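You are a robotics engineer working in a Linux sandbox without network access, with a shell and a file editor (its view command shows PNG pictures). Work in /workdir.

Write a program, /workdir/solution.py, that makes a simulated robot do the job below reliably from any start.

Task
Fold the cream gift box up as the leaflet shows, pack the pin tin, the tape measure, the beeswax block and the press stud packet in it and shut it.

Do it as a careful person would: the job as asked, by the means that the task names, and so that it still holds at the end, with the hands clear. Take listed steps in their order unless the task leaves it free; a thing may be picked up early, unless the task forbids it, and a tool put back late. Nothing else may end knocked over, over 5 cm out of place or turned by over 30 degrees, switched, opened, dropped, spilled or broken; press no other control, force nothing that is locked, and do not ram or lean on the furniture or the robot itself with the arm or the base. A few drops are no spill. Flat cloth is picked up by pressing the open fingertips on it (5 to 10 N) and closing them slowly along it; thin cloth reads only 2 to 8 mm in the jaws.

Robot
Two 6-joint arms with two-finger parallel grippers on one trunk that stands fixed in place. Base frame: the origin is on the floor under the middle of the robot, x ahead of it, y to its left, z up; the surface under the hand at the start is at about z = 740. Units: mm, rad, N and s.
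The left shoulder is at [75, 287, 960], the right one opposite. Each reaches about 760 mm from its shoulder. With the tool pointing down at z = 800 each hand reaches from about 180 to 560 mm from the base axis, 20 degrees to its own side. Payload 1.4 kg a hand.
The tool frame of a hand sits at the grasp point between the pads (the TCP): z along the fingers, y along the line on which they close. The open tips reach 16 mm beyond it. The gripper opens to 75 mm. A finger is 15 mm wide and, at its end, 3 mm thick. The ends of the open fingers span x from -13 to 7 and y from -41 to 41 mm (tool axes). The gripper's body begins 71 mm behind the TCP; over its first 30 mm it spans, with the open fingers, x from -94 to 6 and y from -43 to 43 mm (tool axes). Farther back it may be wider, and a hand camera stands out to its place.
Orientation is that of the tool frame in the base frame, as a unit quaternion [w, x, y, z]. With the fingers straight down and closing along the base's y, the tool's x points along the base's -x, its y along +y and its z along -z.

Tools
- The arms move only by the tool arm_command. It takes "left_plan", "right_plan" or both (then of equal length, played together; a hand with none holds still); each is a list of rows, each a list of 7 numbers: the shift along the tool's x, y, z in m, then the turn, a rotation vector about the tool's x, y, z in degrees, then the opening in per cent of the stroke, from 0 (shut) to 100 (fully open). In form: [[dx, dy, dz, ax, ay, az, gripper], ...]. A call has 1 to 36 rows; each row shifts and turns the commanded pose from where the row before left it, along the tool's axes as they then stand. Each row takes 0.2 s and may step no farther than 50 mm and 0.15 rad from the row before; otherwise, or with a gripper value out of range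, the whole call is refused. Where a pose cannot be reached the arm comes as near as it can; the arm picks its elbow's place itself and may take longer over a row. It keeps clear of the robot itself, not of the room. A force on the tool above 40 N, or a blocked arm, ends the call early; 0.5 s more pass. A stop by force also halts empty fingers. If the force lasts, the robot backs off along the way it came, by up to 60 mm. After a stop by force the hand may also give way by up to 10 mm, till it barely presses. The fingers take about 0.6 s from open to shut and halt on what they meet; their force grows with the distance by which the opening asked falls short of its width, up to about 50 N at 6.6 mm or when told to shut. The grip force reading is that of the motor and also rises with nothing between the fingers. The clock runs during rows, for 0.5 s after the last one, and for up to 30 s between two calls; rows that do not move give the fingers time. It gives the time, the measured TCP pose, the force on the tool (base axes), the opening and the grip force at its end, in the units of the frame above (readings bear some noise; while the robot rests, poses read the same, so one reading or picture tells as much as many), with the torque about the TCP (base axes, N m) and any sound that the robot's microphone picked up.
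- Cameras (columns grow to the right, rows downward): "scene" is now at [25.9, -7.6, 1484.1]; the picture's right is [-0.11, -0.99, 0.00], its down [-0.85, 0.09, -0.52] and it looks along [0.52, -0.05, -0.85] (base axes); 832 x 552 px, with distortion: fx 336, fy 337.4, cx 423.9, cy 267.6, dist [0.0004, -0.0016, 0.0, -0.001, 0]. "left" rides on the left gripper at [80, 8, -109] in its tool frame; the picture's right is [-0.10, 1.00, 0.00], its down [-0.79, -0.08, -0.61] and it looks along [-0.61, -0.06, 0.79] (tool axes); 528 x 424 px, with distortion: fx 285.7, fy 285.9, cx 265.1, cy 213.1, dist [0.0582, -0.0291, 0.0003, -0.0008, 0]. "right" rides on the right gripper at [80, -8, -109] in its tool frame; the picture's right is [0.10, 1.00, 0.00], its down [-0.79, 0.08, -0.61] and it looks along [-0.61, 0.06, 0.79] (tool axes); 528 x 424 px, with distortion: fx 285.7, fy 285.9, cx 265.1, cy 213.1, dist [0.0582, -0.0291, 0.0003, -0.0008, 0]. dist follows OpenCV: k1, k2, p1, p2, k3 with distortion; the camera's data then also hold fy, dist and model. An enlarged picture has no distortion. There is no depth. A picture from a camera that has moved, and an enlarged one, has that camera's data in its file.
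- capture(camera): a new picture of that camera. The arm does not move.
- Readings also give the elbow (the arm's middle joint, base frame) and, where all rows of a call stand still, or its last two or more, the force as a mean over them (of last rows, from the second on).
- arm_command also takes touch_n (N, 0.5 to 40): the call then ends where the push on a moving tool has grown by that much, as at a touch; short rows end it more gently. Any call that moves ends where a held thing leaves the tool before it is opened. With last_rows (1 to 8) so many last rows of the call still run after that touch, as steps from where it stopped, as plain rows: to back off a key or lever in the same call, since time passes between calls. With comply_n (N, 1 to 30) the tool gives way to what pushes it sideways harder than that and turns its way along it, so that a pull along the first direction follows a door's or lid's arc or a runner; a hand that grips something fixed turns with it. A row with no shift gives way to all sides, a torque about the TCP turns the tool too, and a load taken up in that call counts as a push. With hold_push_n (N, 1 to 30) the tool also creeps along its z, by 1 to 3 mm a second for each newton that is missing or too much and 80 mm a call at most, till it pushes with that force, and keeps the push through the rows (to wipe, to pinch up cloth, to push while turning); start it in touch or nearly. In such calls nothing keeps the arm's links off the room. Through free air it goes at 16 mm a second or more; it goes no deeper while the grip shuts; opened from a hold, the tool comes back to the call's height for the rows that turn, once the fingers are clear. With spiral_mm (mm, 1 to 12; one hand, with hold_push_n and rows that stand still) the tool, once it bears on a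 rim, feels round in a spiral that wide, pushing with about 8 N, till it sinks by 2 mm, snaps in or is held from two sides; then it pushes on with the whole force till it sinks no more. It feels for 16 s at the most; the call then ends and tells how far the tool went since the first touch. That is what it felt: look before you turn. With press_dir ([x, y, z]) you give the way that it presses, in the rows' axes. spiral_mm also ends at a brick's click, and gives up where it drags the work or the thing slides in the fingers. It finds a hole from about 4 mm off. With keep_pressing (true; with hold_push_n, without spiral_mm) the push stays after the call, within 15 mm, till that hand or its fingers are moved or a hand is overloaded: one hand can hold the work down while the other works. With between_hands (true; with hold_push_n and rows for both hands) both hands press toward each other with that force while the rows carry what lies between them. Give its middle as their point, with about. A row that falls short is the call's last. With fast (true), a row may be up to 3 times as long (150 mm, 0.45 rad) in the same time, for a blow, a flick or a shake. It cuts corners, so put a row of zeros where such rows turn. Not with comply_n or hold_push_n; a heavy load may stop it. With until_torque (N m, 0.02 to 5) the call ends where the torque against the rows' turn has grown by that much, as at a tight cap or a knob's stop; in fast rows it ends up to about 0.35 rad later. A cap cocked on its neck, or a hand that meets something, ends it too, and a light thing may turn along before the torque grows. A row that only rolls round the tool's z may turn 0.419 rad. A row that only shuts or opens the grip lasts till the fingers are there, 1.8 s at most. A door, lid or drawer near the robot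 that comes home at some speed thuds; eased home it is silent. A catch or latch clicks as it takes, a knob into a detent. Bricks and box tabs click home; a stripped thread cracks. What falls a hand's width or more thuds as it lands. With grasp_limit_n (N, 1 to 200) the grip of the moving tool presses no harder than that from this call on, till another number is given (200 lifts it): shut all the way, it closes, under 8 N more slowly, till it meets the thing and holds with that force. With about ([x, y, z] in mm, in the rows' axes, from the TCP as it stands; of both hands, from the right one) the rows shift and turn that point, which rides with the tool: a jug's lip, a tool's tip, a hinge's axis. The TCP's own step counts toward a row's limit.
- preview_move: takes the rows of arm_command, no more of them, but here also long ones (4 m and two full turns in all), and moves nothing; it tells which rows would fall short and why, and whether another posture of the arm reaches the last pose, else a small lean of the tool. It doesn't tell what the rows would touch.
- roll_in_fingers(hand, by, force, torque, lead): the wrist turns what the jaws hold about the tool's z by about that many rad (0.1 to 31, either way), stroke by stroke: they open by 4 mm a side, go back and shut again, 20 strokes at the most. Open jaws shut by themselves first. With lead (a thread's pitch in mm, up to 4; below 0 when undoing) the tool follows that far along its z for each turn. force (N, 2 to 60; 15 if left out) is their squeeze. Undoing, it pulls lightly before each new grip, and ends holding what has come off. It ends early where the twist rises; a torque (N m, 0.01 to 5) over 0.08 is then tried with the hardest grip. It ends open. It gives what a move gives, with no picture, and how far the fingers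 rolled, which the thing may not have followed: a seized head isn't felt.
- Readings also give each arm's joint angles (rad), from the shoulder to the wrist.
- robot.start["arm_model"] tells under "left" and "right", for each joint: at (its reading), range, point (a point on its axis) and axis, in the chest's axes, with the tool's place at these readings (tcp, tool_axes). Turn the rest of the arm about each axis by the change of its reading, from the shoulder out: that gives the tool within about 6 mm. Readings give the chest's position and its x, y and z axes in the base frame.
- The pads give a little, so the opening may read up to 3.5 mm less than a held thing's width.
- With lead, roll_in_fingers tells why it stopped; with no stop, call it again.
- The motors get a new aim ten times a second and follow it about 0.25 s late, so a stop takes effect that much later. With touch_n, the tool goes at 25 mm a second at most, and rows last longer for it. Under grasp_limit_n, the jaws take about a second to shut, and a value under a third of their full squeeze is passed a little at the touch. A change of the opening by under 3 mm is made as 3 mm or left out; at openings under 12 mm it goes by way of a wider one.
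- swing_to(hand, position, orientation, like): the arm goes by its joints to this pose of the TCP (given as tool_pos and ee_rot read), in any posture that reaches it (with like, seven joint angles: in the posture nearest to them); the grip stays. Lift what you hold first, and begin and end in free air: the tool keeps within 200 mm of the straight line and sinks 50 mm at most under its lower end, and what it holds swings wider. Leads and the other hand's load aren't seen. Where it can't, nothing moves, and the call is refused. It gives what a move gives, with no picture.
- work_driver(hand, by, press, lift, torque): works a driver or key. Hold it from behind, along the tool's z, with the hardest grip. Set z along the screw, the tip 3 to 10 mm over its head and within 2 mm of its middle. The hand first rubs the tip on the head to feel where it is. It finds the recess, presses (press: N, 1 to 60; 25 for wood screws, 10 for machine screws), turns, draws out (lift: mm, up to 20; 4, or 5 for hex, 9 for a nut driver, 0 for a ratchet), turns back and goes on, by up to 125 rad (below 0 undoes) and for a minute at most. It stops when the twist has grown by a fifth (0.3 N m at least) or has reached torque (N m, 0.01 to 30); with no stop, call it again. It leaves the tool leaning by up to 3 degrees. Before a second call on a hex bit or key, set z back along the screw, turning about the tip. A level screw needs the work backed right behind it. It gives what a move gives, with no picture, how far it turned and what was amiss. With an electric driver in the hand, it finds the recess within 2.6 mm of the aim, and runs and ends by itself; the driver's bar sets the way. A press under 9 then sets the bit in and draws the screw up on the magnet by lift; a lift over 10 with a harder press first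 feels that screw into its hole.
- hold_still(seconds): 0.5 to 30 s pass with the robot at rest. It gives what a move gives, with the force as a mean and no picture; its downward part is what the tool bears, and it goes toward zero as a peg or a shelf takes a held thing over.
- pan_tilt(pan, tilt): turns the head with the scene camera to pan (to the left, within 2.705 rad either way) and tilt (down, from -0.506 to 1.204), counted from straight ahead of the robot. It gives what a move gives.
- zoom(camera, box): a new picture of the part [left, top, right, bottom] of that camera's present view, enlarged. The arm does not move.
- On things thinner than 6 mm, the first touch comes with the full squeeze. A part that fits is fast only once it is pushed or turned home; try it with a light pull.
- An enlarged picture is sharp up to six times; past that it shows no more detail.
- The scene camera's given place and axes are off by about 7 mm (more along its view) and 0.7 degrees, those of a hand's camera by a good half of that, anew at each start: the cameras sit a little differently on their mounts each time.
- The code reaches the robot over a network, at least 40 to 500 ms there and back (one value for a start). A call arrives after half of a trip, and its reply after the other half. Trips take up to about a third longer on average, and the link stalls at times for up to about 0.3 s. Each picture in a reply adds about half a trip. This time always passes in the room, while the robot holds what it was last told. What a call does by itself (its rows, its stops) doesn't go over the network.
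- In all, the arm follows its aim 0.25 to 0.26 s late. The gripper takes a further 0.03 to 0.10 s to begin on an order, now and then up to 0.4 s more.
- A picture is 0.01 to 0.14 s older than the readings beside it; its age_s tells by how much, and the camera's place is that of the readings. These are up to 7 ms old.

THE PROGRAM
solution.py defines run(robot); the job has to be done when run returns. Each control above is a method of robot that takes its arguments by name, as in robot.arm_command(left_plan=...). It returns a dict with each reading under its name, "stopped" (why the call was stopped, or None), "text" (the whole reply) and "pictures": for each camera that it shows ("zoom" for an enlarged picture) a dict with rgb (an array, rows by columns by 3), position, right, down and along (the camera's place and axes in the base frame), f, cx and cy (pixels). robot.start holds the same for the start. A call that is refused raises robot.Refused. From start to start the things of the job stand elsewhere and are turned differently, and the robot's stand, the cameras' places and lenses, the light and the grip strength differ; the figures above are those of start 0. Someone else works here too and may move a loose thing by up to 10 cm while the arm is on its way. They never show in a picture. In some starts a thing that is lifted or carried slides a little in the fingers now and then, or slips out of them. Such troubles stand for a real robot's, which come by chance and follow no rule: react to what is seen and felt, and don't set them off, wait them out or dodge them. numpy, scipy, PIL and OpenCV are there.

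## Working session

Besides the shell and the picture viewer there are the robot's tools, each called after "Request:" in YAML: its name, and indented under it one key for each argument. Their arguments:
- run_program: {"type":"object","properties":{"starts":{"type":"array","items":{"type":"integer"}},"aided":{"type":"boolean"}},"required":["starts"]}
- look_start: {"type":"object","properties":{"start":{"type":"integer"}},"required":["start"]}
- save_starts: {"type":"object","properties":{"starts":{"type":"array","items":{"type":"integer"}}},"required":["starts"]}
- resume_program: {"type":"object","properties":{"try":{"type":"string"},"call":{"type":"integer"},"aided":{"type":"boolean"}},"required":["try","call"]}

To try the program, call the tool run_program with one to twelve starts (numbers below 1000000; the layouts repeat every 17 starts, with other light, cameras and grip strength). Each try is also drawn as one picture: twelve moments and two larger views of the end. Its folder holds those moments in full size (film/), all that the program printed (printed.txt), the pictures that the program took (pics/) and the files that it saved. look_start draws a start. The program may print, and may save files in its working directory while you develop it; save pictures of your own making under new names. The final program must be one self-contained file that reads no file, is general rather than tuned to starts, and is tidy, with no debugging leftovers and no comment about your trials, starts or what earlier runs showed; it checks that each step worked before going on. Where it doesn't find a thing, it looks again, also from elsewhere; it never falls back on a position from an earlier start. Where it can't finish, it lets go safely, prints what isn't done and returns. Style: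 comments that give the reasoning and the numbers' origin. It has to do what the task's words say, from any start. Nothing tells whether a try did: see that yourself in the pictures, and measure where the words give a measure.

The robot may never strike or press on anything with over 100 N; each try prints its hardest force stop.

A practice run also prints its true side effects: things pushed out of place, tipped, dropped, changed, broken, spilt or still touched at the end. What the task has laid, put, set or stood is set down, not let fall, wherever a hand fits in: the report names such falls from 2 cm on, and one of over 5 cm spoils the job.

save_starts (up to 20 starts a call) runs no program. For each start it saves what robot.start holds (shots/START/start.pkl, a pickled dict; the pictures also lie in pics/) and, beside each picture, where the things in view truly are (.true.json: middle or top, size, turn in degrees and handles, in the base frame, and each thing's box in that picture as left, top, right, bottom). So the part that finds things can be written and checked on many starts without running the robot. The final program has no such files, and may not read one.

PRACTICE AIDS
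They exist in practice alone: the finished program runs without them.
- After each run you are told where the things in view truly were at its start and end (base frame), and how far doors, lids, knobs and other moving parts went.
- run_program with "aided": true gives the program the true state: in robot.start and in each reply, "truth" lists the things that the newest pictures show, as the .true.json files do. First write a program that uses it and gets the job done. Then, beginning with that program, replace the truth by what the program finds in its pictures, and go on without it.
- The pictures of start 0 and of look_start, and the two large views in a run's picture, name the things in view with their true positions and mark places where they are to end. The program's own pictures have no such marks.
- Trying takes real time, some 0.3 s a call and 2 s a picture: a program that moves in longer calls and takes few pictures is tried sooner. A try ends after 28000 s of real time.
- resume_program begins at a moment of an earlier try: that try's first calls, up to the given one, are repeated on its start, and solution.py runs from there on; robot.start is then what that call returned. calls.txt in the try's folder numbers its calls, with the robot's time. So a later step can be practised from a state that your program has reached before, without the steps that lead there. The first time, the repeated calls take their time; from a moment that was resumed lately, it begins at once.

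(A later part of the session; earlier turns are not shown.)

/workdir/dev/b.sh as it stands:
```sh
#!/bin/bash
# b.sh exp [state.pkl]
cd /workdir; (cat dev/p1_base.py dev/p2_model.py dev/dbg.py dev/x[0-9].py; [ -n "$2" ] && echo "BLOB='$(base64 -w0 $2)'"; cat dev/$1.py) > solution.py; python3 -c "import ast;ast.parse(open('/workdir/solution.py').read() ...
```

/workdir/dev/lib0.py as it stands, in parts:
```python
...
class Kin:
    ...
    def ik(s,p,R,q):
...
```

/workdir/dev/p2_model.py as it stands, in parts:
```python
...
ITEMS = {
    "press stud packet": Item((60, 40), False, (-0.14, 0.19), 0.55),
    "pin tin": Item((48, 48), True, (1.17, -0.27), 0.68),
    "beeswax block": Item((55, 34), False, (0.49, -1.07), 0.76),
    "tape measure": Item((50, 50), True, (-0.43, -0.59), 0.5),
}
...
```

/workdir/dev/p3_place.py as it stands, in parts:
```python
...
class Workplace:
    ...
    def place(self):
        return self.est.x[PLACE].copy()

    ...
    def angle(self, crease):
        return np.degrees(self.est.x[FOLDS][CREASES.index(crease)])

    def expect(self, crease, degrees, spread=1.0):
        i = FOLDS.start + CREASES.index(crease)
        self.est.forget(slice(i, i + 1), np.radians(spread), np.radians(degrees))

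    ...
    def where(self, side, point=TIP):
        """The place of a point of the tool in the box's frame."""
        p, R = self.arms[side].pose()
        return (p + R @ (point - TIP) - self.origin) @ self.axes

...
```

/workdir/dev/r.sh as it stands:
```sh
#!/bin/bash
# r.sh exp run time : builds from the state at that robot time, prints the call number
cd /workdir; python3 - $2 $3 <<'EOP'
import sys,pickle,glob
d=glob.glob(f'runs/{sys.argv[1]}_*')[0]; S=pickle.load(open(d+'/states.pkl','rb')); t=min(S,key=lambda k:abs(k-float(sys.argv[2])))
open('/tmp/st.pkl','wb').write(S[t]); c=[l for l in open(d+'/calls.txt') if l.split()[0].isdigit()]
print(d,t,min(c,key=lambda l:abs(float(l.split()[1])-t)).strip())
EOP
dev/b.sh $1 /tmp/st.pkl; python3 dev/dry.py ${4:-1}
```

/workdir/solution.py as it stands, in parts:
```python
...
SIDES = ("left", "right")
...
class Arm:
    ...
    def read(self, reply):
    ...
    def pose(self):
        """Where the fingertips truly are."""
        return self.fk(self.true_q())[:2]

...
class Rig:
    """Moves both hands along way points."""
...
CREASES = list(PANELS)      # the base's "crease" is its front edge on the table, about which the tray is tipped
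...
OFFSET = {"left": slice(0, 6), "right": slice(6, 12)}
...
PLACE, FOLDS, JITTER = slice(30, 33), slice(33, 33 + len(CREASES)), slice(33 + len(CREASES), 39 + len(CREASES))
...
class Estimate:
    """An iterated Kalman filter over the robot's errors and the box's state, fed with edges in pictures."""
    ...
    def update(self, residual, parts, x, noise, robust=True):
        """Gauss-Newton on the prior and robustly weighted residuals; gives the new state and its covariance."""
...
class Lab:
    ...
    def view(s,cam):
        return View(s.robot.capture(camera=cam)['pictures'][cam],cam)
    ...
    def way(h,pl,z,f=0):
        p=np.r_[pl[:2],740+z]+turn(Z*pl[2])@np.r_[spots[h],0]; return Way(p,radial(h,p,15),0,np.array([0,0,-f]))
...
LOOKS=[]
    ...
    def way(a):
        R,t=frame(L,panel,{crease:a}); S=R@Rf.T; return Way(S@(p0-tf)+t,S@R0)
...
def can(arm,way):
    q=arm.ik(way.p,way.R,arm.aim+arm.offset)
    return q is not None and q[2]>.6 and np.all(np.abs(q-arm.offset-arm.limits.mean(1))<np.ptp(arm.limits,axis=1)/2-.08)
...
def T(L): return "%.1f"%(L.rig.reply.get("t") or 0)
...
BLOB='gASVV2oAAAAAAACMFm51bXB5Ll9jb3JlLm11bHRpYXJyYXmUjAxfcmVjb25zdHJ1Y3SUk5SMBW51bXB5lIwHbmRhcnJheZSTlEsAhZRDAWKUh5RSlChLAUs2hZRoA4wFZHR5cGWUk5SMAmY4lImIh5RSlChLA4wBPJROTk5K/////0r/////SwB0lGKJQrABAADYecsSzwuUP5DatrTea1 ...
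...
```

```bash
cd /workdir; ls runs/065*/pics | head -5; cat > dev/wrap.py <<'E'


# ================================================================ dev wrapper
import base64, pickle, sys, time, traceback
np.set_printoptions(precision=1, suppress=True, linewidth=250)
TN={'back wall':'back','front wall':'front','right side':'near','left side':'far','wall top':'rim','inner wall':'inner','right back ear':'near back ear','right front ear':'near front ear','left back ear':'far back ear','left front ear':'far front ear','right lid wing':'near wing','left lid wing':'far wing','lid':'lid','lid flap':'flap'}
SHORT={k:(''.join(w[0] for w in k.split()) if ' ' in k else k) for k in CREASES}
LOGF=open('log.txt','w'); STATES={}; LOOKS=[]; G={}
def log(*a): print(*a,file=LOGF,flush=True)
_print=print
def print(*a,**k):
    _print(*a,**k)
    if 'file' not in k: log('PRINT',*a)
class Spy:
    def __init__(s,r,n): s.r,s.n,s.t,s.ang,s.place,s.things,s.pending=r,n,0,{},None,{},None; s.take(r.start)
    def take(s,r):
        s.t=r.get('t') or s.t; ch={}
        for t in r.get('truth',[]):
            if t['name']=='cream gift box': s.place=np.array([*t['centre'][:2],t['yaw']%360-180,t['tilt']])
            elif 'now' in t:
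                k=TN[t['name'][15:]]
                if abs(t['now']-s.ang.get(k,0))>0.7: ch[k]=s.ang[k]=t['now']
            elif t['name'] in ITEMS: s.things[t['name']]=t
        return ch
    def flush(s):
        if s.pending is None: return
        (k,kw,r,who,ch),s.pending=s.pending,None; job=G.get('job'); o=''
        for h in SIDES:
            if h+'_plan' in kw:
                a=job.arms[h]; A=job.axes; o+=f"{h[0].upper()}{job.where(h).round().astype(int)} e{(a.pose()[0]-a.way.p)@A} f{a.way.push@A if a.way.push.any() else ''} w{a.width:.1f} "
        txt=[l[:150] for l in r.get('text','').split('\n') if l.strip() and not l.startswith(('t:','left_','right_','chest','head','truth','picture','left joints','right joints'))] if k in('arm_command','hold_still') else []
        log(s.n,f'{s.t:.0f}',who,k if k!='arm_command' else '',o,*[f'{SHORT[c]}={v:.0f}' for c,v in ch.items()],*txt)
    def __getattr__(s,k):
        f=getattr(s.r,k)
        if k in('Refused','start'): return f
        def g(**kw):
            s.flush(); fr=sys._getframe(1)
            while fr.f_code.co_name in('move','go','settle','wait','picture','zoom','shut','let_go','<listcomp>','<dictcomp>'): fr=fr.f_back
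            r=f(**kw); s.n+=1; s.pending=(k,kw,r,fr.f_code.co_name,s.take(r)); return r
        return g
def enc(o):
    if isinstance(o,(Way,Sighting)): return ('@'+type(o).__name__,tuple(o))
    if isinstance(o,View): return ('@View',dict({k:v for k,v in o.__dict__.items() if k in('camera','f','centre','dist','p','R')},rgb=np.zeros((*o.rgb.shape[:2],0))))
    if isinstance(o,Arm): return ('@Arm',enc(o.__dict__))
    if isinstance(o,dict): return {k:enc(v) for k,v in o.items()}
    return o
def dec(o):
    if isinstance(o,dict): return {k:dec(v) for k,v in o.items()}
    if isinstance(o,tuple) and o and isinstance(o[0],str) and o[0].startswith('@'):
        c=globals()[o[0][1:]]
        if c in(Way,Sighting): return c(*o[1])
        n=c.__new__(c); n.__dict__.update(dec(o[1])); return n
    return o
def snap(job): return pickle.dumps((enc({k:v for k,v in job.__dict__.items() if k not in('robot','rig','est')}),job.est.x,job.est.P,job.rig.clicks,G.get('step',0),job.robot.n,job.robot.ang))
def restore(job,robot,blob):
    d,x,P,clicks,G['first'],n,ang=pickle.loads(blob); job.__dict__.update(dec(d)); job.robot=robot; robot.n=n; robot.ang=dict(ang,**robot.ang)
    job.rig=Rig.__new__(Rig); job.rig.robot,job.rig.arms,job.rig.clicks=robot,job.arms,clicks; job.est=Estimate(job.rig); job.est.x,job.est.P=x,P
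_Job=Job
class Job(_Job):
    def __init__(s,robot):
        G['job']=s
        if BLOB: restore(s,robot,base64.b64decode(BLOB))
        else: _Job.__init__(s,robot)
    def steps(s):
        def wrap(i,name,f):
            def g():
                G['step']=i; s.robot.flush(); log(f'== STEP {i} {name} (call {s.robot.n}, cpu {time.process_time():.0f})'); STATES[s.robot.n]=(name,snap(s))
                try: f()
                except Exception: s.robot.flush(); log(traceback.format_exc(limit=-4)); raise
            return name,g
        out=[wrap(i,*x) for i,x in enumerate(_Job.steps(s))][G.get('first',0):LAST]
        if CODE: out[0]=wrap(G.get('first',0),'custom',lambda:exec(CODE,globals(),{'job':s}))
        return out
    def look(s):
        sp=s.robot; spread=np.sqrt(np.diag(s.est.P))[FOLDS]; before=s.est.x[FOLDS].copy()
        try: _Job.look(s)
        finally:
            sp.flush(); o=f'   LOOK {s.place*[1,1,57.3]}'
            if sp.place is not None: o+=f' d{s.place*[1,1,57.3]-sp.place[:3]}'+(f' tilt{sp.place[3]}' if sp.place[3] else '')
            log(o,*[f'{SHORT[k]}:{np.degrees(b):.0f}>{s.angle(k):.0f}/{sp.ang.get(k,0):.0f}' for k,d,b in zip(CREASES,spread,before) if d>.04 or abs(s.angle(k)-sp.ang.get(k,s.angle(k)))>5])
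    def see_items(s):
        try: return _Job.see_items(s)
        finally:
            s.robot.flush(); T=s.robot.things
            log('   ITEMS',*[f"{k.split()[0]}{v.xy}{v.yaw:.0f} s{v.score:.2f}"+(f" d{v.xy-T[k]['centre'][:2]}" if k in T else '') for k,v in s.items.items()])
def marked(name):
    f=getattr(_Job,name)
    def g(s,*a,**k):
        s.robot.flush(); log(f'-- {name}',*[x for x in a if isinstance(x,(str,int))],f'(call {s.robot.n})'); STATES.setdefault(s.robot.n,(name,snap(s))); return f(s,*a,**k)
    setattr(Job,name,g)
for _n in 'lift_wall push_wall fold_ear roll_inner_wall lock_tabs bend swing_lid tuck_flap press_lid pick put stand_back'.split(): marked(_n)
def spied(name):
    f=getattr(Estimate,name)
    def g(s,view,*a,**k):
        job=G['job']; sp=job.robot; rec=dict(fn=name,n=sp.n,state=snap(job),place=sp.place,things=dict(sp.things),camera=view.camera,args=[tuple(x) if isinstance(x,tuple) else x for x in a],kw=k)
        r=f(s,view,*a,**k); who=sys._getframe(1).f_code.co_name
        if who!='see_box': LOOKS.append(rec)
        if who in('calibrate','pick','find_blank'):
            sp.flush(); log('   ',name,r if name!='find_item' or r is None else f"{r.xy} {r.yaw} s{r.score:.2f}",*([(s.x[OFFSET[view.camera]]*1000).round(),s.x[PLACE]*[1,1,57.3]] if name=='see_outline' else []))
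        return r
    setattr(Estimate,name,g)
for _n in('see_box','see_outline','find_item'): spied(_n)
_run=run
def run(robot):
    sp=Spy(robot,0)
    try: _run(sp)
    finally:
        sp.flush(); pickle.dump(STATES,open('states.pkl','wb')); pickle.dump(LOOKS,open('looks.pkl','wb')); _print(f'calls {sp.n} t {sp.t:.0f} cpu {time.process_time():.0f}')
E
cat > dev/mk.py <<'E'
#!/usr/bin/env python3
"""mk.py | mk.py final | mk.py RUN (list states) | mk.py RUN CALL [code] ; env LAST=step to stop before"""
import sys,pickle,glob,base64,ast,os
os.chdir('/workdir'); a=sys.argv[1:]
src=''.join(open(f).read() for f in sorted(glob.glob('dev/p[1-6]_*.py')))
if a[:1]!=['final']:
    blob=None
    if a:
        d=glob.glob(f'runs/{a[0]}_*')[0]; S=pickle.load(open(d+'/states.pkl','rb'))
        if len(a)==1: print(d,*[f'{k}:{v[0][:22]}' for k,v in S.items()],sep=' | '); sys.exit()
        blob=base64.b64encode(S[int(a[1])][1]).decode(); print(d,a[1],S[int(a[1])][0])
    src+=f"\nBLOB={blob!r}\nCODE={(a[2] if len(a)>2 else None)!r}\nLAST={os.environ.get('LAST')}\n"+open('dev/wrap.py').read()
ast.parse(src); open('solution.py','w').write(src); print('built',len(src.split('\n')),'lines')
E
chmod +x dev/mk.py; mkdir -p old/dev; mv dev/a[0-9].py dev/e[0-9]*.py dev/b.sh dev/r.sh dev/dry.py dev/lib0.py dev/vis0.py old/dev/; 
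cat > dev/dry.py <<'E'
# dry run of the folding with ideal arms and no pictures: catches unreachable way points.  dry.py START [tray_x]
import sys,pickle,glob,traceback
src=''.join(open(f).read() for f in sorted(glob.glob('/workdir/dev/p[1-6]_*.py'))); G={'__name__':'x'}; exec(compile(src,'sol','exec'),G); np=G['np']
st=pickle.load(open(f'/workdir/shots/{sys.argv[1]}/start.pkl','rb')); X=float(sys.argv[2]) if len(sys.argv)>2 else 365
class Robot:
    start=st; rows=0; calls=0
    def arm_command(s,**k): s.rows+=len(next(iter(k.values()))); s.calls+=1; return dict(stopped=None,text='')
    def hold_still(s,**k): return {}
def note(s,r):
    for a in s.arms.values():
        q=a.ik(a.way.p,a.way.R,a.aim+a.offset); a.q=q-a.offset+G['BACKLASH']*a.drag; a.width=max(a.grip,6 if a.side=='left' else 1.2)
        if not a.can(a.way): bad.add((sys._getframe(3).f_code.co_name,sys._getframe(2).f_code.co_name,a.side,tuple(a.way.p.round())))
    s.clicks=2; return r
bad=set(); G['Rig'].note=note; J=G['Job']; J.look=lambda s:None
r=Robot(); j=J(r); j.tray_x=X; j.goal=G['place_of'](X,-110,10); j.est.x[G['PLACE']]=j.goal
j.expect=lambda k,d,s=1:J.expect(j,k,94 if k=='lid' and d>50 else d,s)
for name,f in j.steps()[6:]:
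    if 'pack' in name: continue
    try: f()
    except Exception: print(name); traceback.print_exc(limit=-3)
print('dry',r.calls,r.rows); print(*bad,sep='\n')
E
python3 dev/dry.py 1; python3 dev/dry.py 1 335
```

```text
530_scene.json
530_scene.png
531_zoom.json
531_zoom.png
546_zoom.json
dry 294 2434
('scoop', 'go', 'right', (np.float64(257.0), np.float64(-243.0), np.float64(732.0)))
dry 294 2426
('scoop', 'go', 'right', (np.float64(224.0), np.float64(-227.0), np.float64(769.0)))
('scoop', 'go', 'right', (np.float64(227.0), np.float64(-245.0), np.float64(744.0)))
('scoop', 'go', 'right', (np.float64(224.0), np.float64(-227.0), np.float64(758.0)))
('raise_lid', 'go', 'right', (np.float64(268.0), np.float64(-425.0), np.float64(774.0)))
('scoop', 'go', 'right', (np.float64(224.0), np.float64(-232.0), np.float64(767.0)))
('scoop', 'go', 'right', (np.float64(223.0), np.float64(-224.0), np.float64(748.0)))
('scoop', 'go', 'right', (np.float64(223.0), np.float64(-223.0), np.float64(738.0)))
('scoop', 'go', 'right', (np.float64(222.0), np.float64(-216.0), np.float64(771.0)))
('scoop', 'go', 'right', (np.float64(228.0), np.float64(-251.0), np.float64(824.0)))
('fold_ear', 'go', 'left', (np.float64(215.0), np.float64(-17.0), np.float64(757.0)))
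('scoop', 'go', 'right', (np.float64(223.0), np.float64(-223.0), np.float64(742.0)))
('raise_lid', 'go', 'right', (np.float64(277.0), np.float64(-381.0), np.float64(776.0)))
('scoop', 'go', 'right', (np.float64(227.0), np.float64(-243.0), np.float64(737.0)))
('scoop', 'go', 'right', (np.float64(227.0), np.float64(-243.0), np.float64(732.0)))
('scoop', 'go', 'right', (np.float64(227.0), np.float64(-245.0), np.float64(749.0)))
```

```bash
cd /workdir; dev/mk.py
```

```text
built 1823 lines
```

Request:
run_program:
  starts: [1]
  aided: true

```text
start 1: the program ran to its end; ended at 388 s after 174 calls; force stops 0; side effects: none; picture: runs/066_start1/film.png
truly, at the start (base frame, mm): cream gift box middle [390.0, -72.0, 741.0], turned -171.0 degrees; pin tin middle [363.0, 257.0, 749.0], turned -130.0 degrees; cream gift box inside top [390.0, -73.0, 742.0], turned -171.0 degrees; tape measure middle [277.0, 201.0, 750.0], turned 71.0 degrees; beeswax block middle [636.0, 234.0, 749.0], turned 78.0 degrees; press stud packet middle [453.0, 190.0, 749.0], turned 133.0 degrees; cream gift box right front ear middle [251.0, 14.0, 741.0], turned to -0.0 degrees (shut 90.0, open 0.0); cream gift box right side middle [268.0, -91.0, 741.0], turned to 0.0 degrees (shut 90.0, open 0.0); cream gift box front wall middle [373.0, 34.0, 741.0], turned to -0.0 degrees (shut 90.0, open 0.0); cream gift box inner wall middle [364.0, 93.0, 741.0], turned to -0.0 degrees (shut 90.0, open 0.0); cream gift box wall top middle [368.0, 64.0, 741.0], turned to -0.0 degrees (shut 90.0, open 0.0); cream gift box right back ear middle [285.0, -196.0, 741.0], turned to 0.0 degrees (shut 90.0, open 0.0); cream gift box back wall middle [407.0, -177.0, 741.0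], turned to -0.0 degrees (shut 90.0, open 0.0); cream gift box left front ear middle [495.0, 53.0, 741.0], turned to -0.0 degrees (shut 90.0, open 0.0); cream gift box left side middle [512.0, -52.0, 741.0], turned to 0.0 degrees (shut 90.0, open 0.0); cream gift box right lid wing middle [311.0, -301.0, 741.0], turned to 0.0 degrees (shut 90.0, open 0.0)
truly, at the end (base frame, mm): cream gift box middle [362.0, -96.0, 741.0], turned -171.0 degrees; pin tin middle [363.0, 257.0, 749.0], turned -130.0 degrees; cream gift box inside top [362.0, -97.0, 742.0], turned -171.0 degrees; tape measure middle [277.0, 201.0, 750.0], turned 71.0 degrees; beeswax block middle [636.0, 234.0, 749.0], turned 78.0 degrees; press stud packet middle [453.0, 190.0, 749.0], turned 133.0 degrees; cream gift box lid flap middle [412.0, -402.0, 741.0], turned to 0.0 degrees (shut 90.0, open 0.0); cream gift box right lid wing middle [284.0, -326.0, 741.0], turned to 0.0 degrees (shut 90.0, open 0.0); cream gift box lid middle [396.0, -304.0, 741.0], turned to 0.0 degrees (shut 90.0, open 0.0); cream gift box right back ear middle [263.0, -218.0, 760.0], turned to 21.4 degrees (shut 90.0, open 0.0); cream gift box left lid wing middle [509.0, -289.0, 741.0], turned to 0.3 degrees (shut 90.0, open 0.0); cream gift box back wall middle [380.0, -201.0, 741.0], turned to -0.0 degrees (shut 90.0, open 0.0); cream gift box inner wall middle [336.0, 69.0, 742.0], turned to -0.0 degrees (shut 90.0, open 0.0); cream gift box wall top middle [340.0, 40.0, 741.0], turned to 0.2 degrees (shut 90.0, open 0.0); cream gift box right side middle [242.0, -115.0, 750.0], turned to 19.9 degrees (shut 90.0, open 0.0); cream gift box left back ear middle [501.0, -181.0, 741.0], turned to 0.0 degrees (shut 90.0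, open 0.0)
truly, parts that move: cream gift box right front ear turns from 90 (shut) to 0 (open) degrees: -0 at the start, -0 to 0.3 on the way, 0.3 at the end; cream gift box right side turns from 90 (shut) to 0 (open) degrees: 0 at the start, -0.1 to 47.6 on the way, 19.9 at the end; cream gift box front wall turns from 90 (shut) to 0 (open) degrees: -0 at the start, -0 to 2.7 on the way, 0.4 at the end; cream gift box inner wall turns from 90 (shut) to 0 (open) degrees: -0 at the start, -0 to -0 on the way, -0 at the end; cream gift box wall top turns from 90 (shut) to 0 (open) degrees: -0 at the start, -0 to 0.2 on the way, 0.2 at the end; cream gift box right back ear turns from 90 (shut) to 0 (open) degrees: 0 at the start, 0 to 38.5 on the way, 21.4 at the end; cream gift box back wall turns from 90 (shut) to 0 (open) degrees: -0 at the start, -11.4 to -0 on the way, -0 at the end; cream gift box left front ear turns from 90 (shut) to 0 (open) degrees: -0 at the start, -0 to 2.6 on the way, 1.1 at the end
Trying to fold up the near side wall: right hand out of reach, approached as far as the arm can: row 5 (row 5: the arm would meet the robot's body; short by 12.0 mm and 0.0 rad)
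Trying to fold up the near side wall: right hand out of reach, approached as far as the arm can: row 4 (row 4: the arm would meet the robot's body; short by 12.0 mm and 0.0 rad)
Trying to fold up the near side wall: right hand out of reach, approached as far as the arm can: row 4 (row 4: the arm would meet the robot's body; short by 10.0 mm and 0.0 rad)
Not done: fold up the near side wall; fold up the far side wall; fold in the near back ear; fold in the far back ear; fold in the near front ear; fold in the far front ear; fold up the front wall; roll the inner wall over and lock its tabs; fold up the back wall with the lid; fold in the lid's near wing; fold in the lid's far wing; fold in the lid's flap; let go of the tray; pack the four things; shut the lid
calls 174 t 388 cpu 10
```

```bash
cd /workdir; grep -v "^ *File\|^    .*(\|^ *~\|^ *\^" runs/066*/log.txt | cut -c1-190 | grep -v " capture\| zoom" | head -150
```

```text
== STEP 0 find the flat box (call 0, cpu 0)
1 2 park  L[328 380 217] e[-1.7  0.  -2.7] f w74.9 
2 6 park  R[ 296 -483  218] e[-4.  -3.5 -2. ] f w74.9 
3 8 turn_head pan_tilt 
    see_box 374
   LOOK [401.4 -66.9   9.4] d[11.4  5.1  0.4]
== STEP 1 calibrate the arms (call 5, cpu 2)
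6 14 calibrate  R[-14 -55 127] e[-4.1  4.  -2.7] f w74.9 
7 15 calibrate  R[ -9 -60 129] e[ 1.2 -0.9 -1. ] f w74.9 
    see_outline 141 [  9.   1.  -6. -43.  -8. -58.] [400.8 -67.9   9.2]
9 20 calibrate  R[  13 -104  108] e[-0.7 -0.3 -1.6] f w74.9 
    see_outline 124 [  3.   1.  -3. -40. -13. -63.] [400.1 -71.    9.2]
11 26 calibrate  R[-36 -98 110] e[-0.2 -2.3 -0.3] f w74.9 
    see_outline 203 [  2.  -1.  -1. -39. -15. -68.] [399.8 -71.3   9.2]
13 30 calibrate  R[ -21 -119   90] e[-1.7 -0.1 -0.5] f w74.9 
    see_outline 141 [ -2.  -3.   3. -42. -16. -73.] [400.5 -72.5   9.3]
15 34 park  R[-169 -387  220] e[-4.  -1.  -0.2] f w74.9 
16 38 calibrate  L[ -5  -3 127] e[-5.  -3.2 -2.6] f w74.9 
17 39 calibrate  L[ -1   0 126] e[-0.9 -0.2 -4. ] f w74.9 
18 41 calibrate  L[  0  -1 130] e[-0.2 -0.9 -0.2] f w74.9 
    see_outline 211 [ 15.  14.   0. -45.  41. -33.] [400.5 -72.    9.3]
20 44 calibrate  L[ 36  36 111] e[0.1 0.9 0.6] f w74.9 
    see_outline 179 [ 14.  16.  -5. -42.  40. -33.] [400.1 -71.4   9.4]
22 50 calibrate  L[-13  43 110] e[-0.2  0.7 -0.4] f w74.9 
    see_outline 157 [ 15.   9. -13. -30.  42. -30.] [400.6 -72.5   9.3]
24 54 calibrate  L[ 9 62 90] e[-0.5  2.3  0.5] f w74.9 
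    see_outline 189 [ 15.  12. -17. -28.  41. -33.] [401.1 -73.    9.2]
26 59 park  L[  2 459 217] e[-0.6  0.8 -2.7] f w74.9 
== STEP 2 choose the place of work (call 26, cpu 4)
== STEP 3 clear the place of work (call 27, cpu 4)
   ITEMS press[465 189]135 s0.60 d[12. -1.] pin[375 257]0 s0.70 d[12.  0.] beeswax[645 233]78 s0.79 d[ 9. -1.] tape[287 197]0 s0.72 d[10. -4.]
== STEP 4 slide the box there (call 28, cpu 5)
29 64 slide_blank  L[ -3 107  69] e[-2.8  2.5 -0.7] f w0.0 R[   0 -202   68] e[ 0.3 -1.5 -2. ] f w0.0 
   LOOK [401.1 -73.1   9.2] d[11.1 -1.1  0.2]
31 67 slide_blank  L[ -3 108  10] e[-3.2  3.2 -0.2] f w0.0 R[  -4 -202    7] e[-4.4 -2.4 -2.6] f w0.0 
32 69 slide_blank  L[ -3 108   7] e[-2.7  2.7 -2.6] f w0.0 R[   2 -199    9] e[ 1.5  0.8 -0.8] f w0.0 
33 70 slide_blank  L[  2 103  10] e[ 1.7 -2.1  0.5] f w0.0 R[  -1 -200   10] e[-0.6 -0.2 -0.1] f w0.0 
34 72 slide_blank  L[  1 104  10] e[ 0.5 -0.8  8.2] f[ 0.  0. -7.] w0.0 
35 73 slide_blank  L[ -5 110   0] e[42.7 31.  -1.6] f[ 0.  0. -7.] w0.0 R[  -8 -197    0] e[38.6 32.9 -1.9] f[ 0.  0. -7.] w0.0 
36 76 slide_blank  L[-40  85   3] e[15.3 11.9  0.5] f[ 0.  0. -7.] w0.0 R[ -42 -226    1] e[ 9.9  7.6 -1.1] f[ 0.  0. -7.] w0.0 
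37 78 slide_blank  L[-43  83   2] e[17.7 14.4 -0. ] f[ 0.  0. -7.] w0.0 R[ -45 -228    1] e[ 8.5  8.  -1. ] f[ 0.  0. -7.] w0.0 
38 80 slide_blank  L[-46  81   1] e[ -1.6  -0.6 -70.7] f w0.0 R[ -48 -232    1] e[ -0.4  -1.1 -70.2] f w0.0 
39 82 slide_blank  L[-43  79  75] e[ -45.8 -379.2 -145.2] f w0.0 R[ -46 -229   72] e[ 119.5  156.2 -148.1] f w0.0 
40 86 slide_blank  L[ 52 491 217] e[ 1.3  2.1 -2.5] f w74.9 R[-132 -353  220] e[-4.2 -0.2  0.4] f w74.9 
   LOOK [ 370.8 -103.3    9.4] d[10.8 -1.3  0.4]
== STEP 5 calibrate the arms there (call 41, cpu 5)
42 89 calibrate  R[ -8 -52 129] e[ 2.   7.1 -0.8] f w74.9 
43 91 calibrate  R[-10 -59 131] e[-0.5  0.2  0.5] f w74.9 
    see_outline 139 [ -3.  -2.   1. -45. -16. -71.] [ 370.9 -103.3    9.4]
45 95 calibrate  R[  14 -104  112] e[ 0.7 -0.6  2.4] f w74.9 
    see_outline 144 [ -4.  -3.   3. -44. -18. -72.] [ 370.5 -103.8    9.4]
47 101 calibrate  R[-34 -97 113] e[ 2.3 -1.2  2.9] f w74.9 
48 103 calibrate  R[-36 -96 111] e[ 0.5 -0.3  1. ] f w74.9 
    see_outline 200 [ -3.  -4.   3. -43. -19. -73.] [ 370.4 -103.7    9.4]
50 107 calibrate  R[ -20 -117   91] e[-0.5  1.2  0.9] f w74.9 
    see_outline 140 [ -4.  -4.   4. -43. -19. -74.] [ 370.6 -103.8    9.4]
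52 111 park  R[-133 -361  217] e[-1.8 -1.  -2.7] f w74.9 
53 115 calibrate  L[  1   0 130] e[1.2 0.2 0.3] f w74.9 
    see_outline 228 [ 17.  12. -17. -27.  44. -29.] [ 370.5 -103.6    9.4]
55 119 calibrate  L[ 40  34 112] e[ 4.  -0.1  2.3] f w74.9 
56 120 calibrate  L[ 38  35 111] e[2.  0.9 1.5] f w74.9 
    see_outline 180 [ 15.  12. -16. -28.  43. -30.] [ 370.4 -103.4    9.5]
58 126 calibrate  L[-13  43 111] e[0.1 0.3 0.8] f w74.9 
    see_outline 159 [ 16.  13. -18. -27.  44. -26.] [ 370.3 -103.4    9.5]
60 130 calibrate  L[13 62 92] e[2.6 2.4 1.9] f w74.9 
61 131 calibrate  L[11 61 91] e[1.2 2.  0.7] f w74.9 
    see_outline 218 [ 11.  -2.  -3. -31.  38. -36.] [ 371.2 -104.4    9.2]
63 136 park  L[ 38 486 219] e[ 0.5  0.9 -1. ] f w74.9 
== STEP 6 fold up the near side wall (call 63, cpu 7)
   LOOK [ 371.2 -104.5    9.2] d[11.2 -2.5  0.2]
65 141 hold  L[ 29  48 108] e[-0.9  2.6 -2.2] f w0.0 
   LOOK [ 371.3 -104.6    9.2] d[11.3 -2.6  0.2]
67 145 hold  L[29 47 11] e[-1.1  1.9 -0.6] f w0.0 
68 146 hold  L[32 44 13] e[ 1.8 -1.1  0.8] f w0.0 
69 147 hold  L[29 47 10] e[-0.9  1.9 -2.3] f w0.0 
70 149 hold  L[30 46 12] e[-0.4  0.6  8.5] f w0.0 
71 150 hold  L[34 40  9] e[ 4.1 -5.1  5.7] f[  0.   0. -14.] w0.0 
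72 152 hold  L[31 47  2] e[ 1.5  2.2 -1.3] f[  0.   0. -14.] w0.0 
   LOOK [ 371.3 -104.5    9.2] d[11.3 -2.5  0.2]
-- lift_wall near (call 73)
74 156 scoop  R[-132 -120   82] e[-1.9 -5.4 73.2] f w60.1 
75 159 scoop  R[-134 -115    7] e[-3.6 -0.6 -2. ] f w60.1 
76 161 scoop  R[-128 -114    9] e[1.9 0.5 0.8] f w60.1 
77 162 scoop  R[-127 -114   10] e[2.8 1.  1.5] f w60.1 
78 163 scoop  R[-130 -114    9] e[-0.4 -1.3 12.2] f w60.1 
79 166 scoop  R[-135 -113    1] e[ -4.6 -21.5  -0.1] f w59.7 
80 169 scoop  R[-129  -96    3] e[ 0.7 -4.2 -1.7] f w60.1 
81 171 scoop  R[-129  -94    5] e[ 0.7 20.2 -1.9] f w60.1 
82 173 scoop  R[-132 -118    6] e[-2.4 -3.8 -1.1] f w60.1 
83 175 scoop  R[-133 -119    6] e[-3.2 -4.4 -0.7] f w60.1 
84 176 scoop  R[-131 -116    6] e[-1.4 -1.  -0.7] f w60.1 
85 178 scoop  R[-129 -114    6] e[ 0.9  0.  -1.1] f w60.1 
86 179 scoop  R[-128 -114    8] e[ 2.3 -1.2 13.3] f w60.1 
87 182 scoop  R[-131 -113    1] e[ -0.8 -20.6   0.1] f w60.1 
88 185 scoop  R[-132 -104    2] e[ -1.8 -11.8  -3.4] f w60.5  nbe=1
89 186 scoop  R[-131 -102    5] e[-1.3 -9.6 -5.6] f w60.1  nbe=4
90 188 scoop  R[-133  -94   12] e[-3.1  1.5 -9. ] f w60.1  nbe=1
91 191 scoop  R[-128  -97   21] e[ 2.2  3.1 -8. ] f w60.1 
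92 193 scoop  R[-127 -101   28] e[ 2.6 -5.7 -3.5] f w60.1 
93 195 scoop  R[-127  -98   31] e[  2.6 -12.8  -3. ] f w60.1 
94 198 scoop  R[-131  -82   34] e[-1.9 12.7 10.4] f w60.1 
95 200 lift_wall  R[-127  -94   25] e[1.5 4.9 7.1] f w16.4 
96 202 lift_wall  R[-126  -99   20] e[ 2.5 -0.   1.8] f w16.4 
97 204 lift_wall  R[-126 -100   19] e[ 3.2 -0.6  1.4] f w0.0 
98 206 lift_wall  R[-126 -100   19] e[  5.2  35.  -76.7] f w24.2 
99 208 lift_wall  R[-128 -135   97] e[   2.4  224.  -123.4] f w24.2 
100 212 park  R[-130 -358  221] e[0.3 1.3 1.1] f w74.9 
   LOOK [ 371.1 -104.7    9.1] d[11.1 -2.7  0.1]
-- lift_wall near (call 101)
102 216 scoop  R[-130 -119   85] e[-0.4 -4.8 76.7] f w60.1 
103 219 scoop  R[-131 -114   10] e[-0.6  0.4  1.5] f w60.1 
104 220 scoop  R[-132 -111    8] e[-2.2  3.3 -0.7] f w60.1 
105 222 scoop  R[-127 -113   10] e[2.6 1.1 1.6] f w60.1 
106 223 scoop  R[-129 -115   10] e[ 0.8 -2.5 13.1] f w60.1 
107 225 scoop  R[-132 -113    1] e[ -2.1 -21.5   0.2] f w60.1 
108 228 scoop  R[-133 -104    2] e[ -3.2 -11.7  -3.1] f w60.5  nbe=2
109 230 scoop  R[-133 -102    4] e[-3.3 12.1 -3. ] f w60.5  nbe=4
110 233 scoop  R[-133 -116    7] e[-2.9 -1.3  0.1] f w60.1  nbe=1
111 234 scoop  R[-131 -115    7] e[-0.5 -2.1 12.5] f w60.1 
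112 237 scoop  R[-131 -113    1] e[ -0.9 -21.6   0.1] f w60.1 
113 240 scoop  R[-132 -104    1] e[ -2.3 -11.8  -3.6] f w60.5 
114 242 scoop  R[-132 -102    4] e[-1.9 -9.5 -6.7] f w60.5  nbe=4
115 243 scoop  R[-133 -104    9] e[ -2.8  -8.2 -12.1] f w60.1  nbe=5
116 246 scoop  R[-134 -107   16] e[ -3.8  -6.4 -13.1] f w60.1 
117 248 scoop  R[-128 -106   25] e[  1.5 -11.   -6.6] f w60.1  nbe=14
118 250 scoop  R[-128 -103   28] e[  2.2 -17.8  -5.4] f w60.1  nbe=19
119 253 scoop  R[-131  -86   32] e[-2.4  9.   8.2] f w60.1  nbe=28
120 256 lift_wall  R[-127  -98   22] e[2.1 1.  4.5] f w16.4  nbe=36 near=1
121 257 lift_wall  R[-127 -101   18] e[ 1.5 -1.9 -0.1] f w16.4  nbe=31
122 259 lift_wall  R[-127 -103   18] e[-22.9  -1.3 -17.7] f w1.2  nbe=38 near=-0
123 263 lift_wall  R[-100 -103   43] e[18.8 -2.2 15.3] f w1.2  front=3 back=-11 ffe=3 near=48 lid=9
124 266 lift_wall  R[-118 -104   27] e[ 0.7 -2.3 -1.1] f w1.2  front=1 ffe=1 near=20 back=0 lid=-0
125 268 lift_wall  R[-120 -102   27] e[ -8.9  34.6 -77.7] f w24.2  nbe=27
126 270 lift_wall  R[-110 -136  105] e[  19.6  222.9 -114.9] f w24.2  nbe=22
127 274 park  R[-129 -359  219] e[ 0.1  0.6 -1.3] f w74.9 
   LOOK [ 371.3 -105.9    9.4] d[11.3 -2.9 -0.6] near:21>18/20 nbe:17>23/22
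-- push_wall near 156 (call 128)
129 280 push_wall  R[-141  -22   91] e[-0.2 -2.3 78.7] f w44.1 
130 282 push_wall  R[-142  -20   39] e[0. 0. 0.] f w44.1  right hand out of reach, approached as far as the arm can: row 5 (row 5: the arm would meet the robot's body; short by 12.0 mm and 0
Traceback (most recent call last):
<run_path>.Trouble: right hand out of reach, approached as far as the arm can: row 5 (row 5: the arm would meet the robot's body; short by 12.0 mm and 0.0 rad)

PRINT Trying to fold up the near side wall: right hand out of reach, approached as far as the arm can: row 5 (row 5: the arm would meet the robot's body; short by 12.0 mm and 0.0 rad)
-- stand_back (call 130)
131 283 stand_back  L[33 42  6] e[ 2.3 -4.4  4.4] f w0.0 
132 285 stand_back  L[32 38 10] e[ 2.  -8.9  8.4] f w16.0 
133 286 stand_back  R[-142  -20   39] e[-0.1  0.  -0. ] f w44.1 
134 288 stand_back  R[-136  -18   41] e[6.  1.5 2.1] f w60.1 
135 290 stand_back  L[16 64 38] e[ -22.8 -421.7 -182.2] f w16.0 
136 295 park  L[ 39 485 219] e[ 0.4 -0.8 -0.6] f w74.9 
```

```bash
cd /workdir; cat dev/coll.py dev/t0.py; grep -rl "robot's body" runs/*/printed.txt | tr '\n' ' '
```

```text
# offline clearance model (exec'ed after p1,p2)
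def hand_cloud(w):
    F=[]
    for z in np.arange(15,-62,-7.):
        t=np.interp(z,[-55,-10,16],[27,7,2]); x0=np.interp(z,[-60,-30,16],[-94,-48,-6])
        for x in np.linspace(x0,7,2+int((7-x0)/9)):
            for s in (1,-1): F+=[(x,s*w/2,z,0),(x,s*(w/2+t),z,0)]
    B=[(x,y,z,6) for x in np.linspace(-88,0,6) for y in np.linspace(-41,41,6) for z in (-77,-86)]
    B+=[(-44,0,z,29) for z in (-110,-125,-140)]
    C=[(x,0,-119,7) for x in np.arange(-10,80,12)]+[(86,0,-116,17)]
    return [np.array(a,float) for a in (F,B,C)]
def cloud(arm,q,w):
    p,R,J,pts=arm.fk(q); ax=J[3:].T; o={}
    for n,a in zip(('finger','body','cam'),hand_cloud(w)): o[n]=np.c_[p+(a[:,:3]-TIP)@R.T,a[:,3]]
    c5=pts[4]+ax[4]*39.4
    m=[np.r_[c5-ax[4]*d,30] for d in (0,20,40,58)]
    m+=[np.r_[c5-ax[4]*55*(1-k)+(pts[3]-c5)*k,30] for k in (.3,.6)]
    m+=[np.r_[pts[3]+ax[3]*d,33] for d in (-15,15)]
    o['wrist']=np.array(m)
    o['arm']=np.array([np.r_[pts[3]+(pts[2]-pts[3])*k,36] for k in np.linspace(.1,1,8)])
    return o
def dist(a,b):
    d=np.linalg.norm(a[:,None,:3]-b[None,:,:3],axis=2)-a[:,None,3]-b[None,:,3]; return d.min()
def panel_dist(a,frames):
    out={}
    for n,(R,t) in frames.items():
        l=(a[:,:3]-t)@R; P=np.array(PANELS[n][3],float); Q=np.roll(P,-1,0); e=Q-P
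        k=np.clip(((l[:,None,:2]-P)*e).sum(2)/((e*e).sum(1)+1e-9),0,1); d=np.linalg.norm(l[:,None,:2]-P-k[...,None]*e,axis=2).min(1)
        cr=((P[:,1]>l[:,None,1])!=(Q[:,1]>l[:,None,1]))&(l[:,None,0]<P[:,0]+(l[:,None,1]-P[:,1])*e[:,0]/np.where(e[:,1]==0,1,e[:,1]))
        d[cr.sum(1)%2==1]=0
        out[n]=(np.hypot(d,l[:,2])-a[:,3]-.8).min()
    return out
def clear(arms,qs,ws,frames=None):
    C={h:cloud(arms[h],qs[h],ws[h]) for h in qs}; o={}
    if len(C)==2:
        d,n=min((dist(a,b),i+'-'+j) for i,a in C['left'].items() for j,b in C['right'].items()); o['hands']=(d,n)
    for h,c in C.items():
        o[h[0]+'tab']=min(((a[:,2]-a[:,3]).min()-740,n) for n,a in c.items() if n!='finger')
        o[h[0]+'slab']=min(((np.linalg.norm(np.maximum(0,np.c_[a[:,0]-150,a[:,2]-845,np.abs(a[:,1])-450]),axis=1)-a[:,3]).min(),n) for n,a in c.items())
        o[h[0]+'leaf']=min((((560-a[:,0])*.866+(a[:,2]-740)*.5-a[:,3]+1000*(a[:,1]>60)+1000*(a[:,2]>1040)).min(),n) for n,a in c.items())
        pts=arms[h].fk(qs[h])[3]; own=np.array([np.r_[pts[1]+(pts[2]-pts[1])*k,34] for k in np.linspace(0,1,12)]+[np.r_[pts[0][:2],z,42] for z in (860,885,910,935)])
        o[h[0]+'own']=min((dist(c[n],own),n) for n in ('finger','body','cam'))
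        if frames: o[h[0]+'box']=min((d,n+'-'+k) for n,a in c.items() if n!='finger' for k,d in panel_dist(a,frames).items())
    return o
import pickle
exec(open('/workdir/dev/p1_base.py').read()); exec(open('/workdir/dev/p2_model.py').read()); exec(open('/workdir/dev/coll.py').read())
np.set_printoptions(precision=0,suppress=True,linewidth=200)
st=pickle.load(open('/workdir/shots/0/start.pkl','rb')); A={h:Arm(st,h) for h in SIDES}
def check(tag,place,ang={},**hs):
    Rb=rot(Z,place[2]); c=np.array([place[0],place[1],740.]); qs={}; ws={}; o=tag+': '
    for h,(p,R,w,*pt) in hs.items():
        R=Rb@R; p=c+Rb@np.array(p,float)
        if pt: p=p-R@(np.array(pt[0],float)-TIP)
        a=A[h]; az=np.arctan2(p[1]-a.points[0][1],p[0]-60); q=a.ik(p,R,np.array([az*np.sign(a.axes[0][2]),.7,1.8,.6,1.57,0]))
        if q is None or (q<a.limits[:,0]).any() or (q>a.limits[:,1]).any(): o+=f'{h} UNREACHABLE {None if q is None else q*57.3} '; continue
        qs[h]=q; ws[h]=w; o+=f'{h[0]}{q*57.3} '
    fr=panel_frames([place[0],place[1],np.radians(place[2])],np.radians([ang.get(k,0) for k in CREASES]))
    print(o,' '.join(f'{k}={d:.0f}({n})' for k,(d,n) in clear(A,qs,ws,fr).items() if d<(60 if k=='hands' else 25)))
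def grip_pose(place,ang,panel,pt,phi,flip=1):
    """tool in world: tips at pt on panel, pointing along heading phi of flat blank, y = flip*normal"""
    R,t=panel_frames([place[0],place[1],np.radians(place[2])],np.radians([ang.get(k,0) for k in CREASES]))[panel]
    z=heading(phi); y=flip*Z; return R@np.r_[pt,0]+t, R@np.c_[np.cross(y,z),y,z]
def box_pose(place,p,R):
    Rb=rot(Z,place[2]); return np.array([place[0],place[1],740.])+Rb@np.array(p,float),Rb@R
def score(place,ang,skip=(),leaf=True,**hs):
    qs={};ws={}
    for h,(p,R,w) in hs.items():
        a=A[h]; az=np.arctan2(p[1]-a.points[0][1],p[0]-60); q=a.ik(p,R,np.array([az*np.sign(a.axes[0][2]),.7,1.8,.6,1.57,0]))
        if q is None: return '    X'
        bad=(q<a.limits[:,0]+.06)|(q>a.limits[:,1]-.06)
        if bad.any(): return '   j%d'%(np.argmax(bad)+1)
        qs[h]=q; ws[h]=w
    fr=panel_frames([place[0],place[1],np.radians(place[2])],np.radians([ang.get(k,0) for k in CREASES]))
    c=clear(A,qs,ws,fr); o={k[1] if k!='hands' else 'h':1e9 for k in c}
    for k,(d,n) in c.items():
        kk=k[1] if k!='hands' else 'h'; o[kk]=min(o[kk],d-(10 if kk=='h' else 0))
    if not leaf: o.pop('l')
    for h in hs:
        if h in skip: continue
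        f=cloud(A[h],qs[h],ws[h])['finger']; o['f']=min(o.get('f',1e9),f[:,2].min()-740+8)
    k=min(o,key=o.get); return '%4d%s'%(min(o[k],99),k)
def fingers(place,ang,h,p,R,w,pt=None,skip=('base',)):
    p,R=box_pose(place,p,R)
    if pt is not None: p=p-R@(np.array(pt,float)-TIP)
    a=hand_cloud(w)[0]; c=np.c_[p+(a[:,:3]-TIP)@R.T,a[:,3]]
    fr=panel_frames([place[0],place[1],np.radians(place[2])],np.radians([ang.get(k,0) for k in CREASES]))
    return min((round(d),k) for k,d in panel_dist(c,{k:v for k,v in fr.items() if k not in skip}).items())
runs/005_start1/printed.txt runs/024_start11/printed.txt runs/031_start1/printed.txt runs/037_start1/printed.txt runs/052_start1/printed.txt runs/053_start1/printed.txt runs/054_start1/printed.txt runs/066_start1/printed.txt 
```

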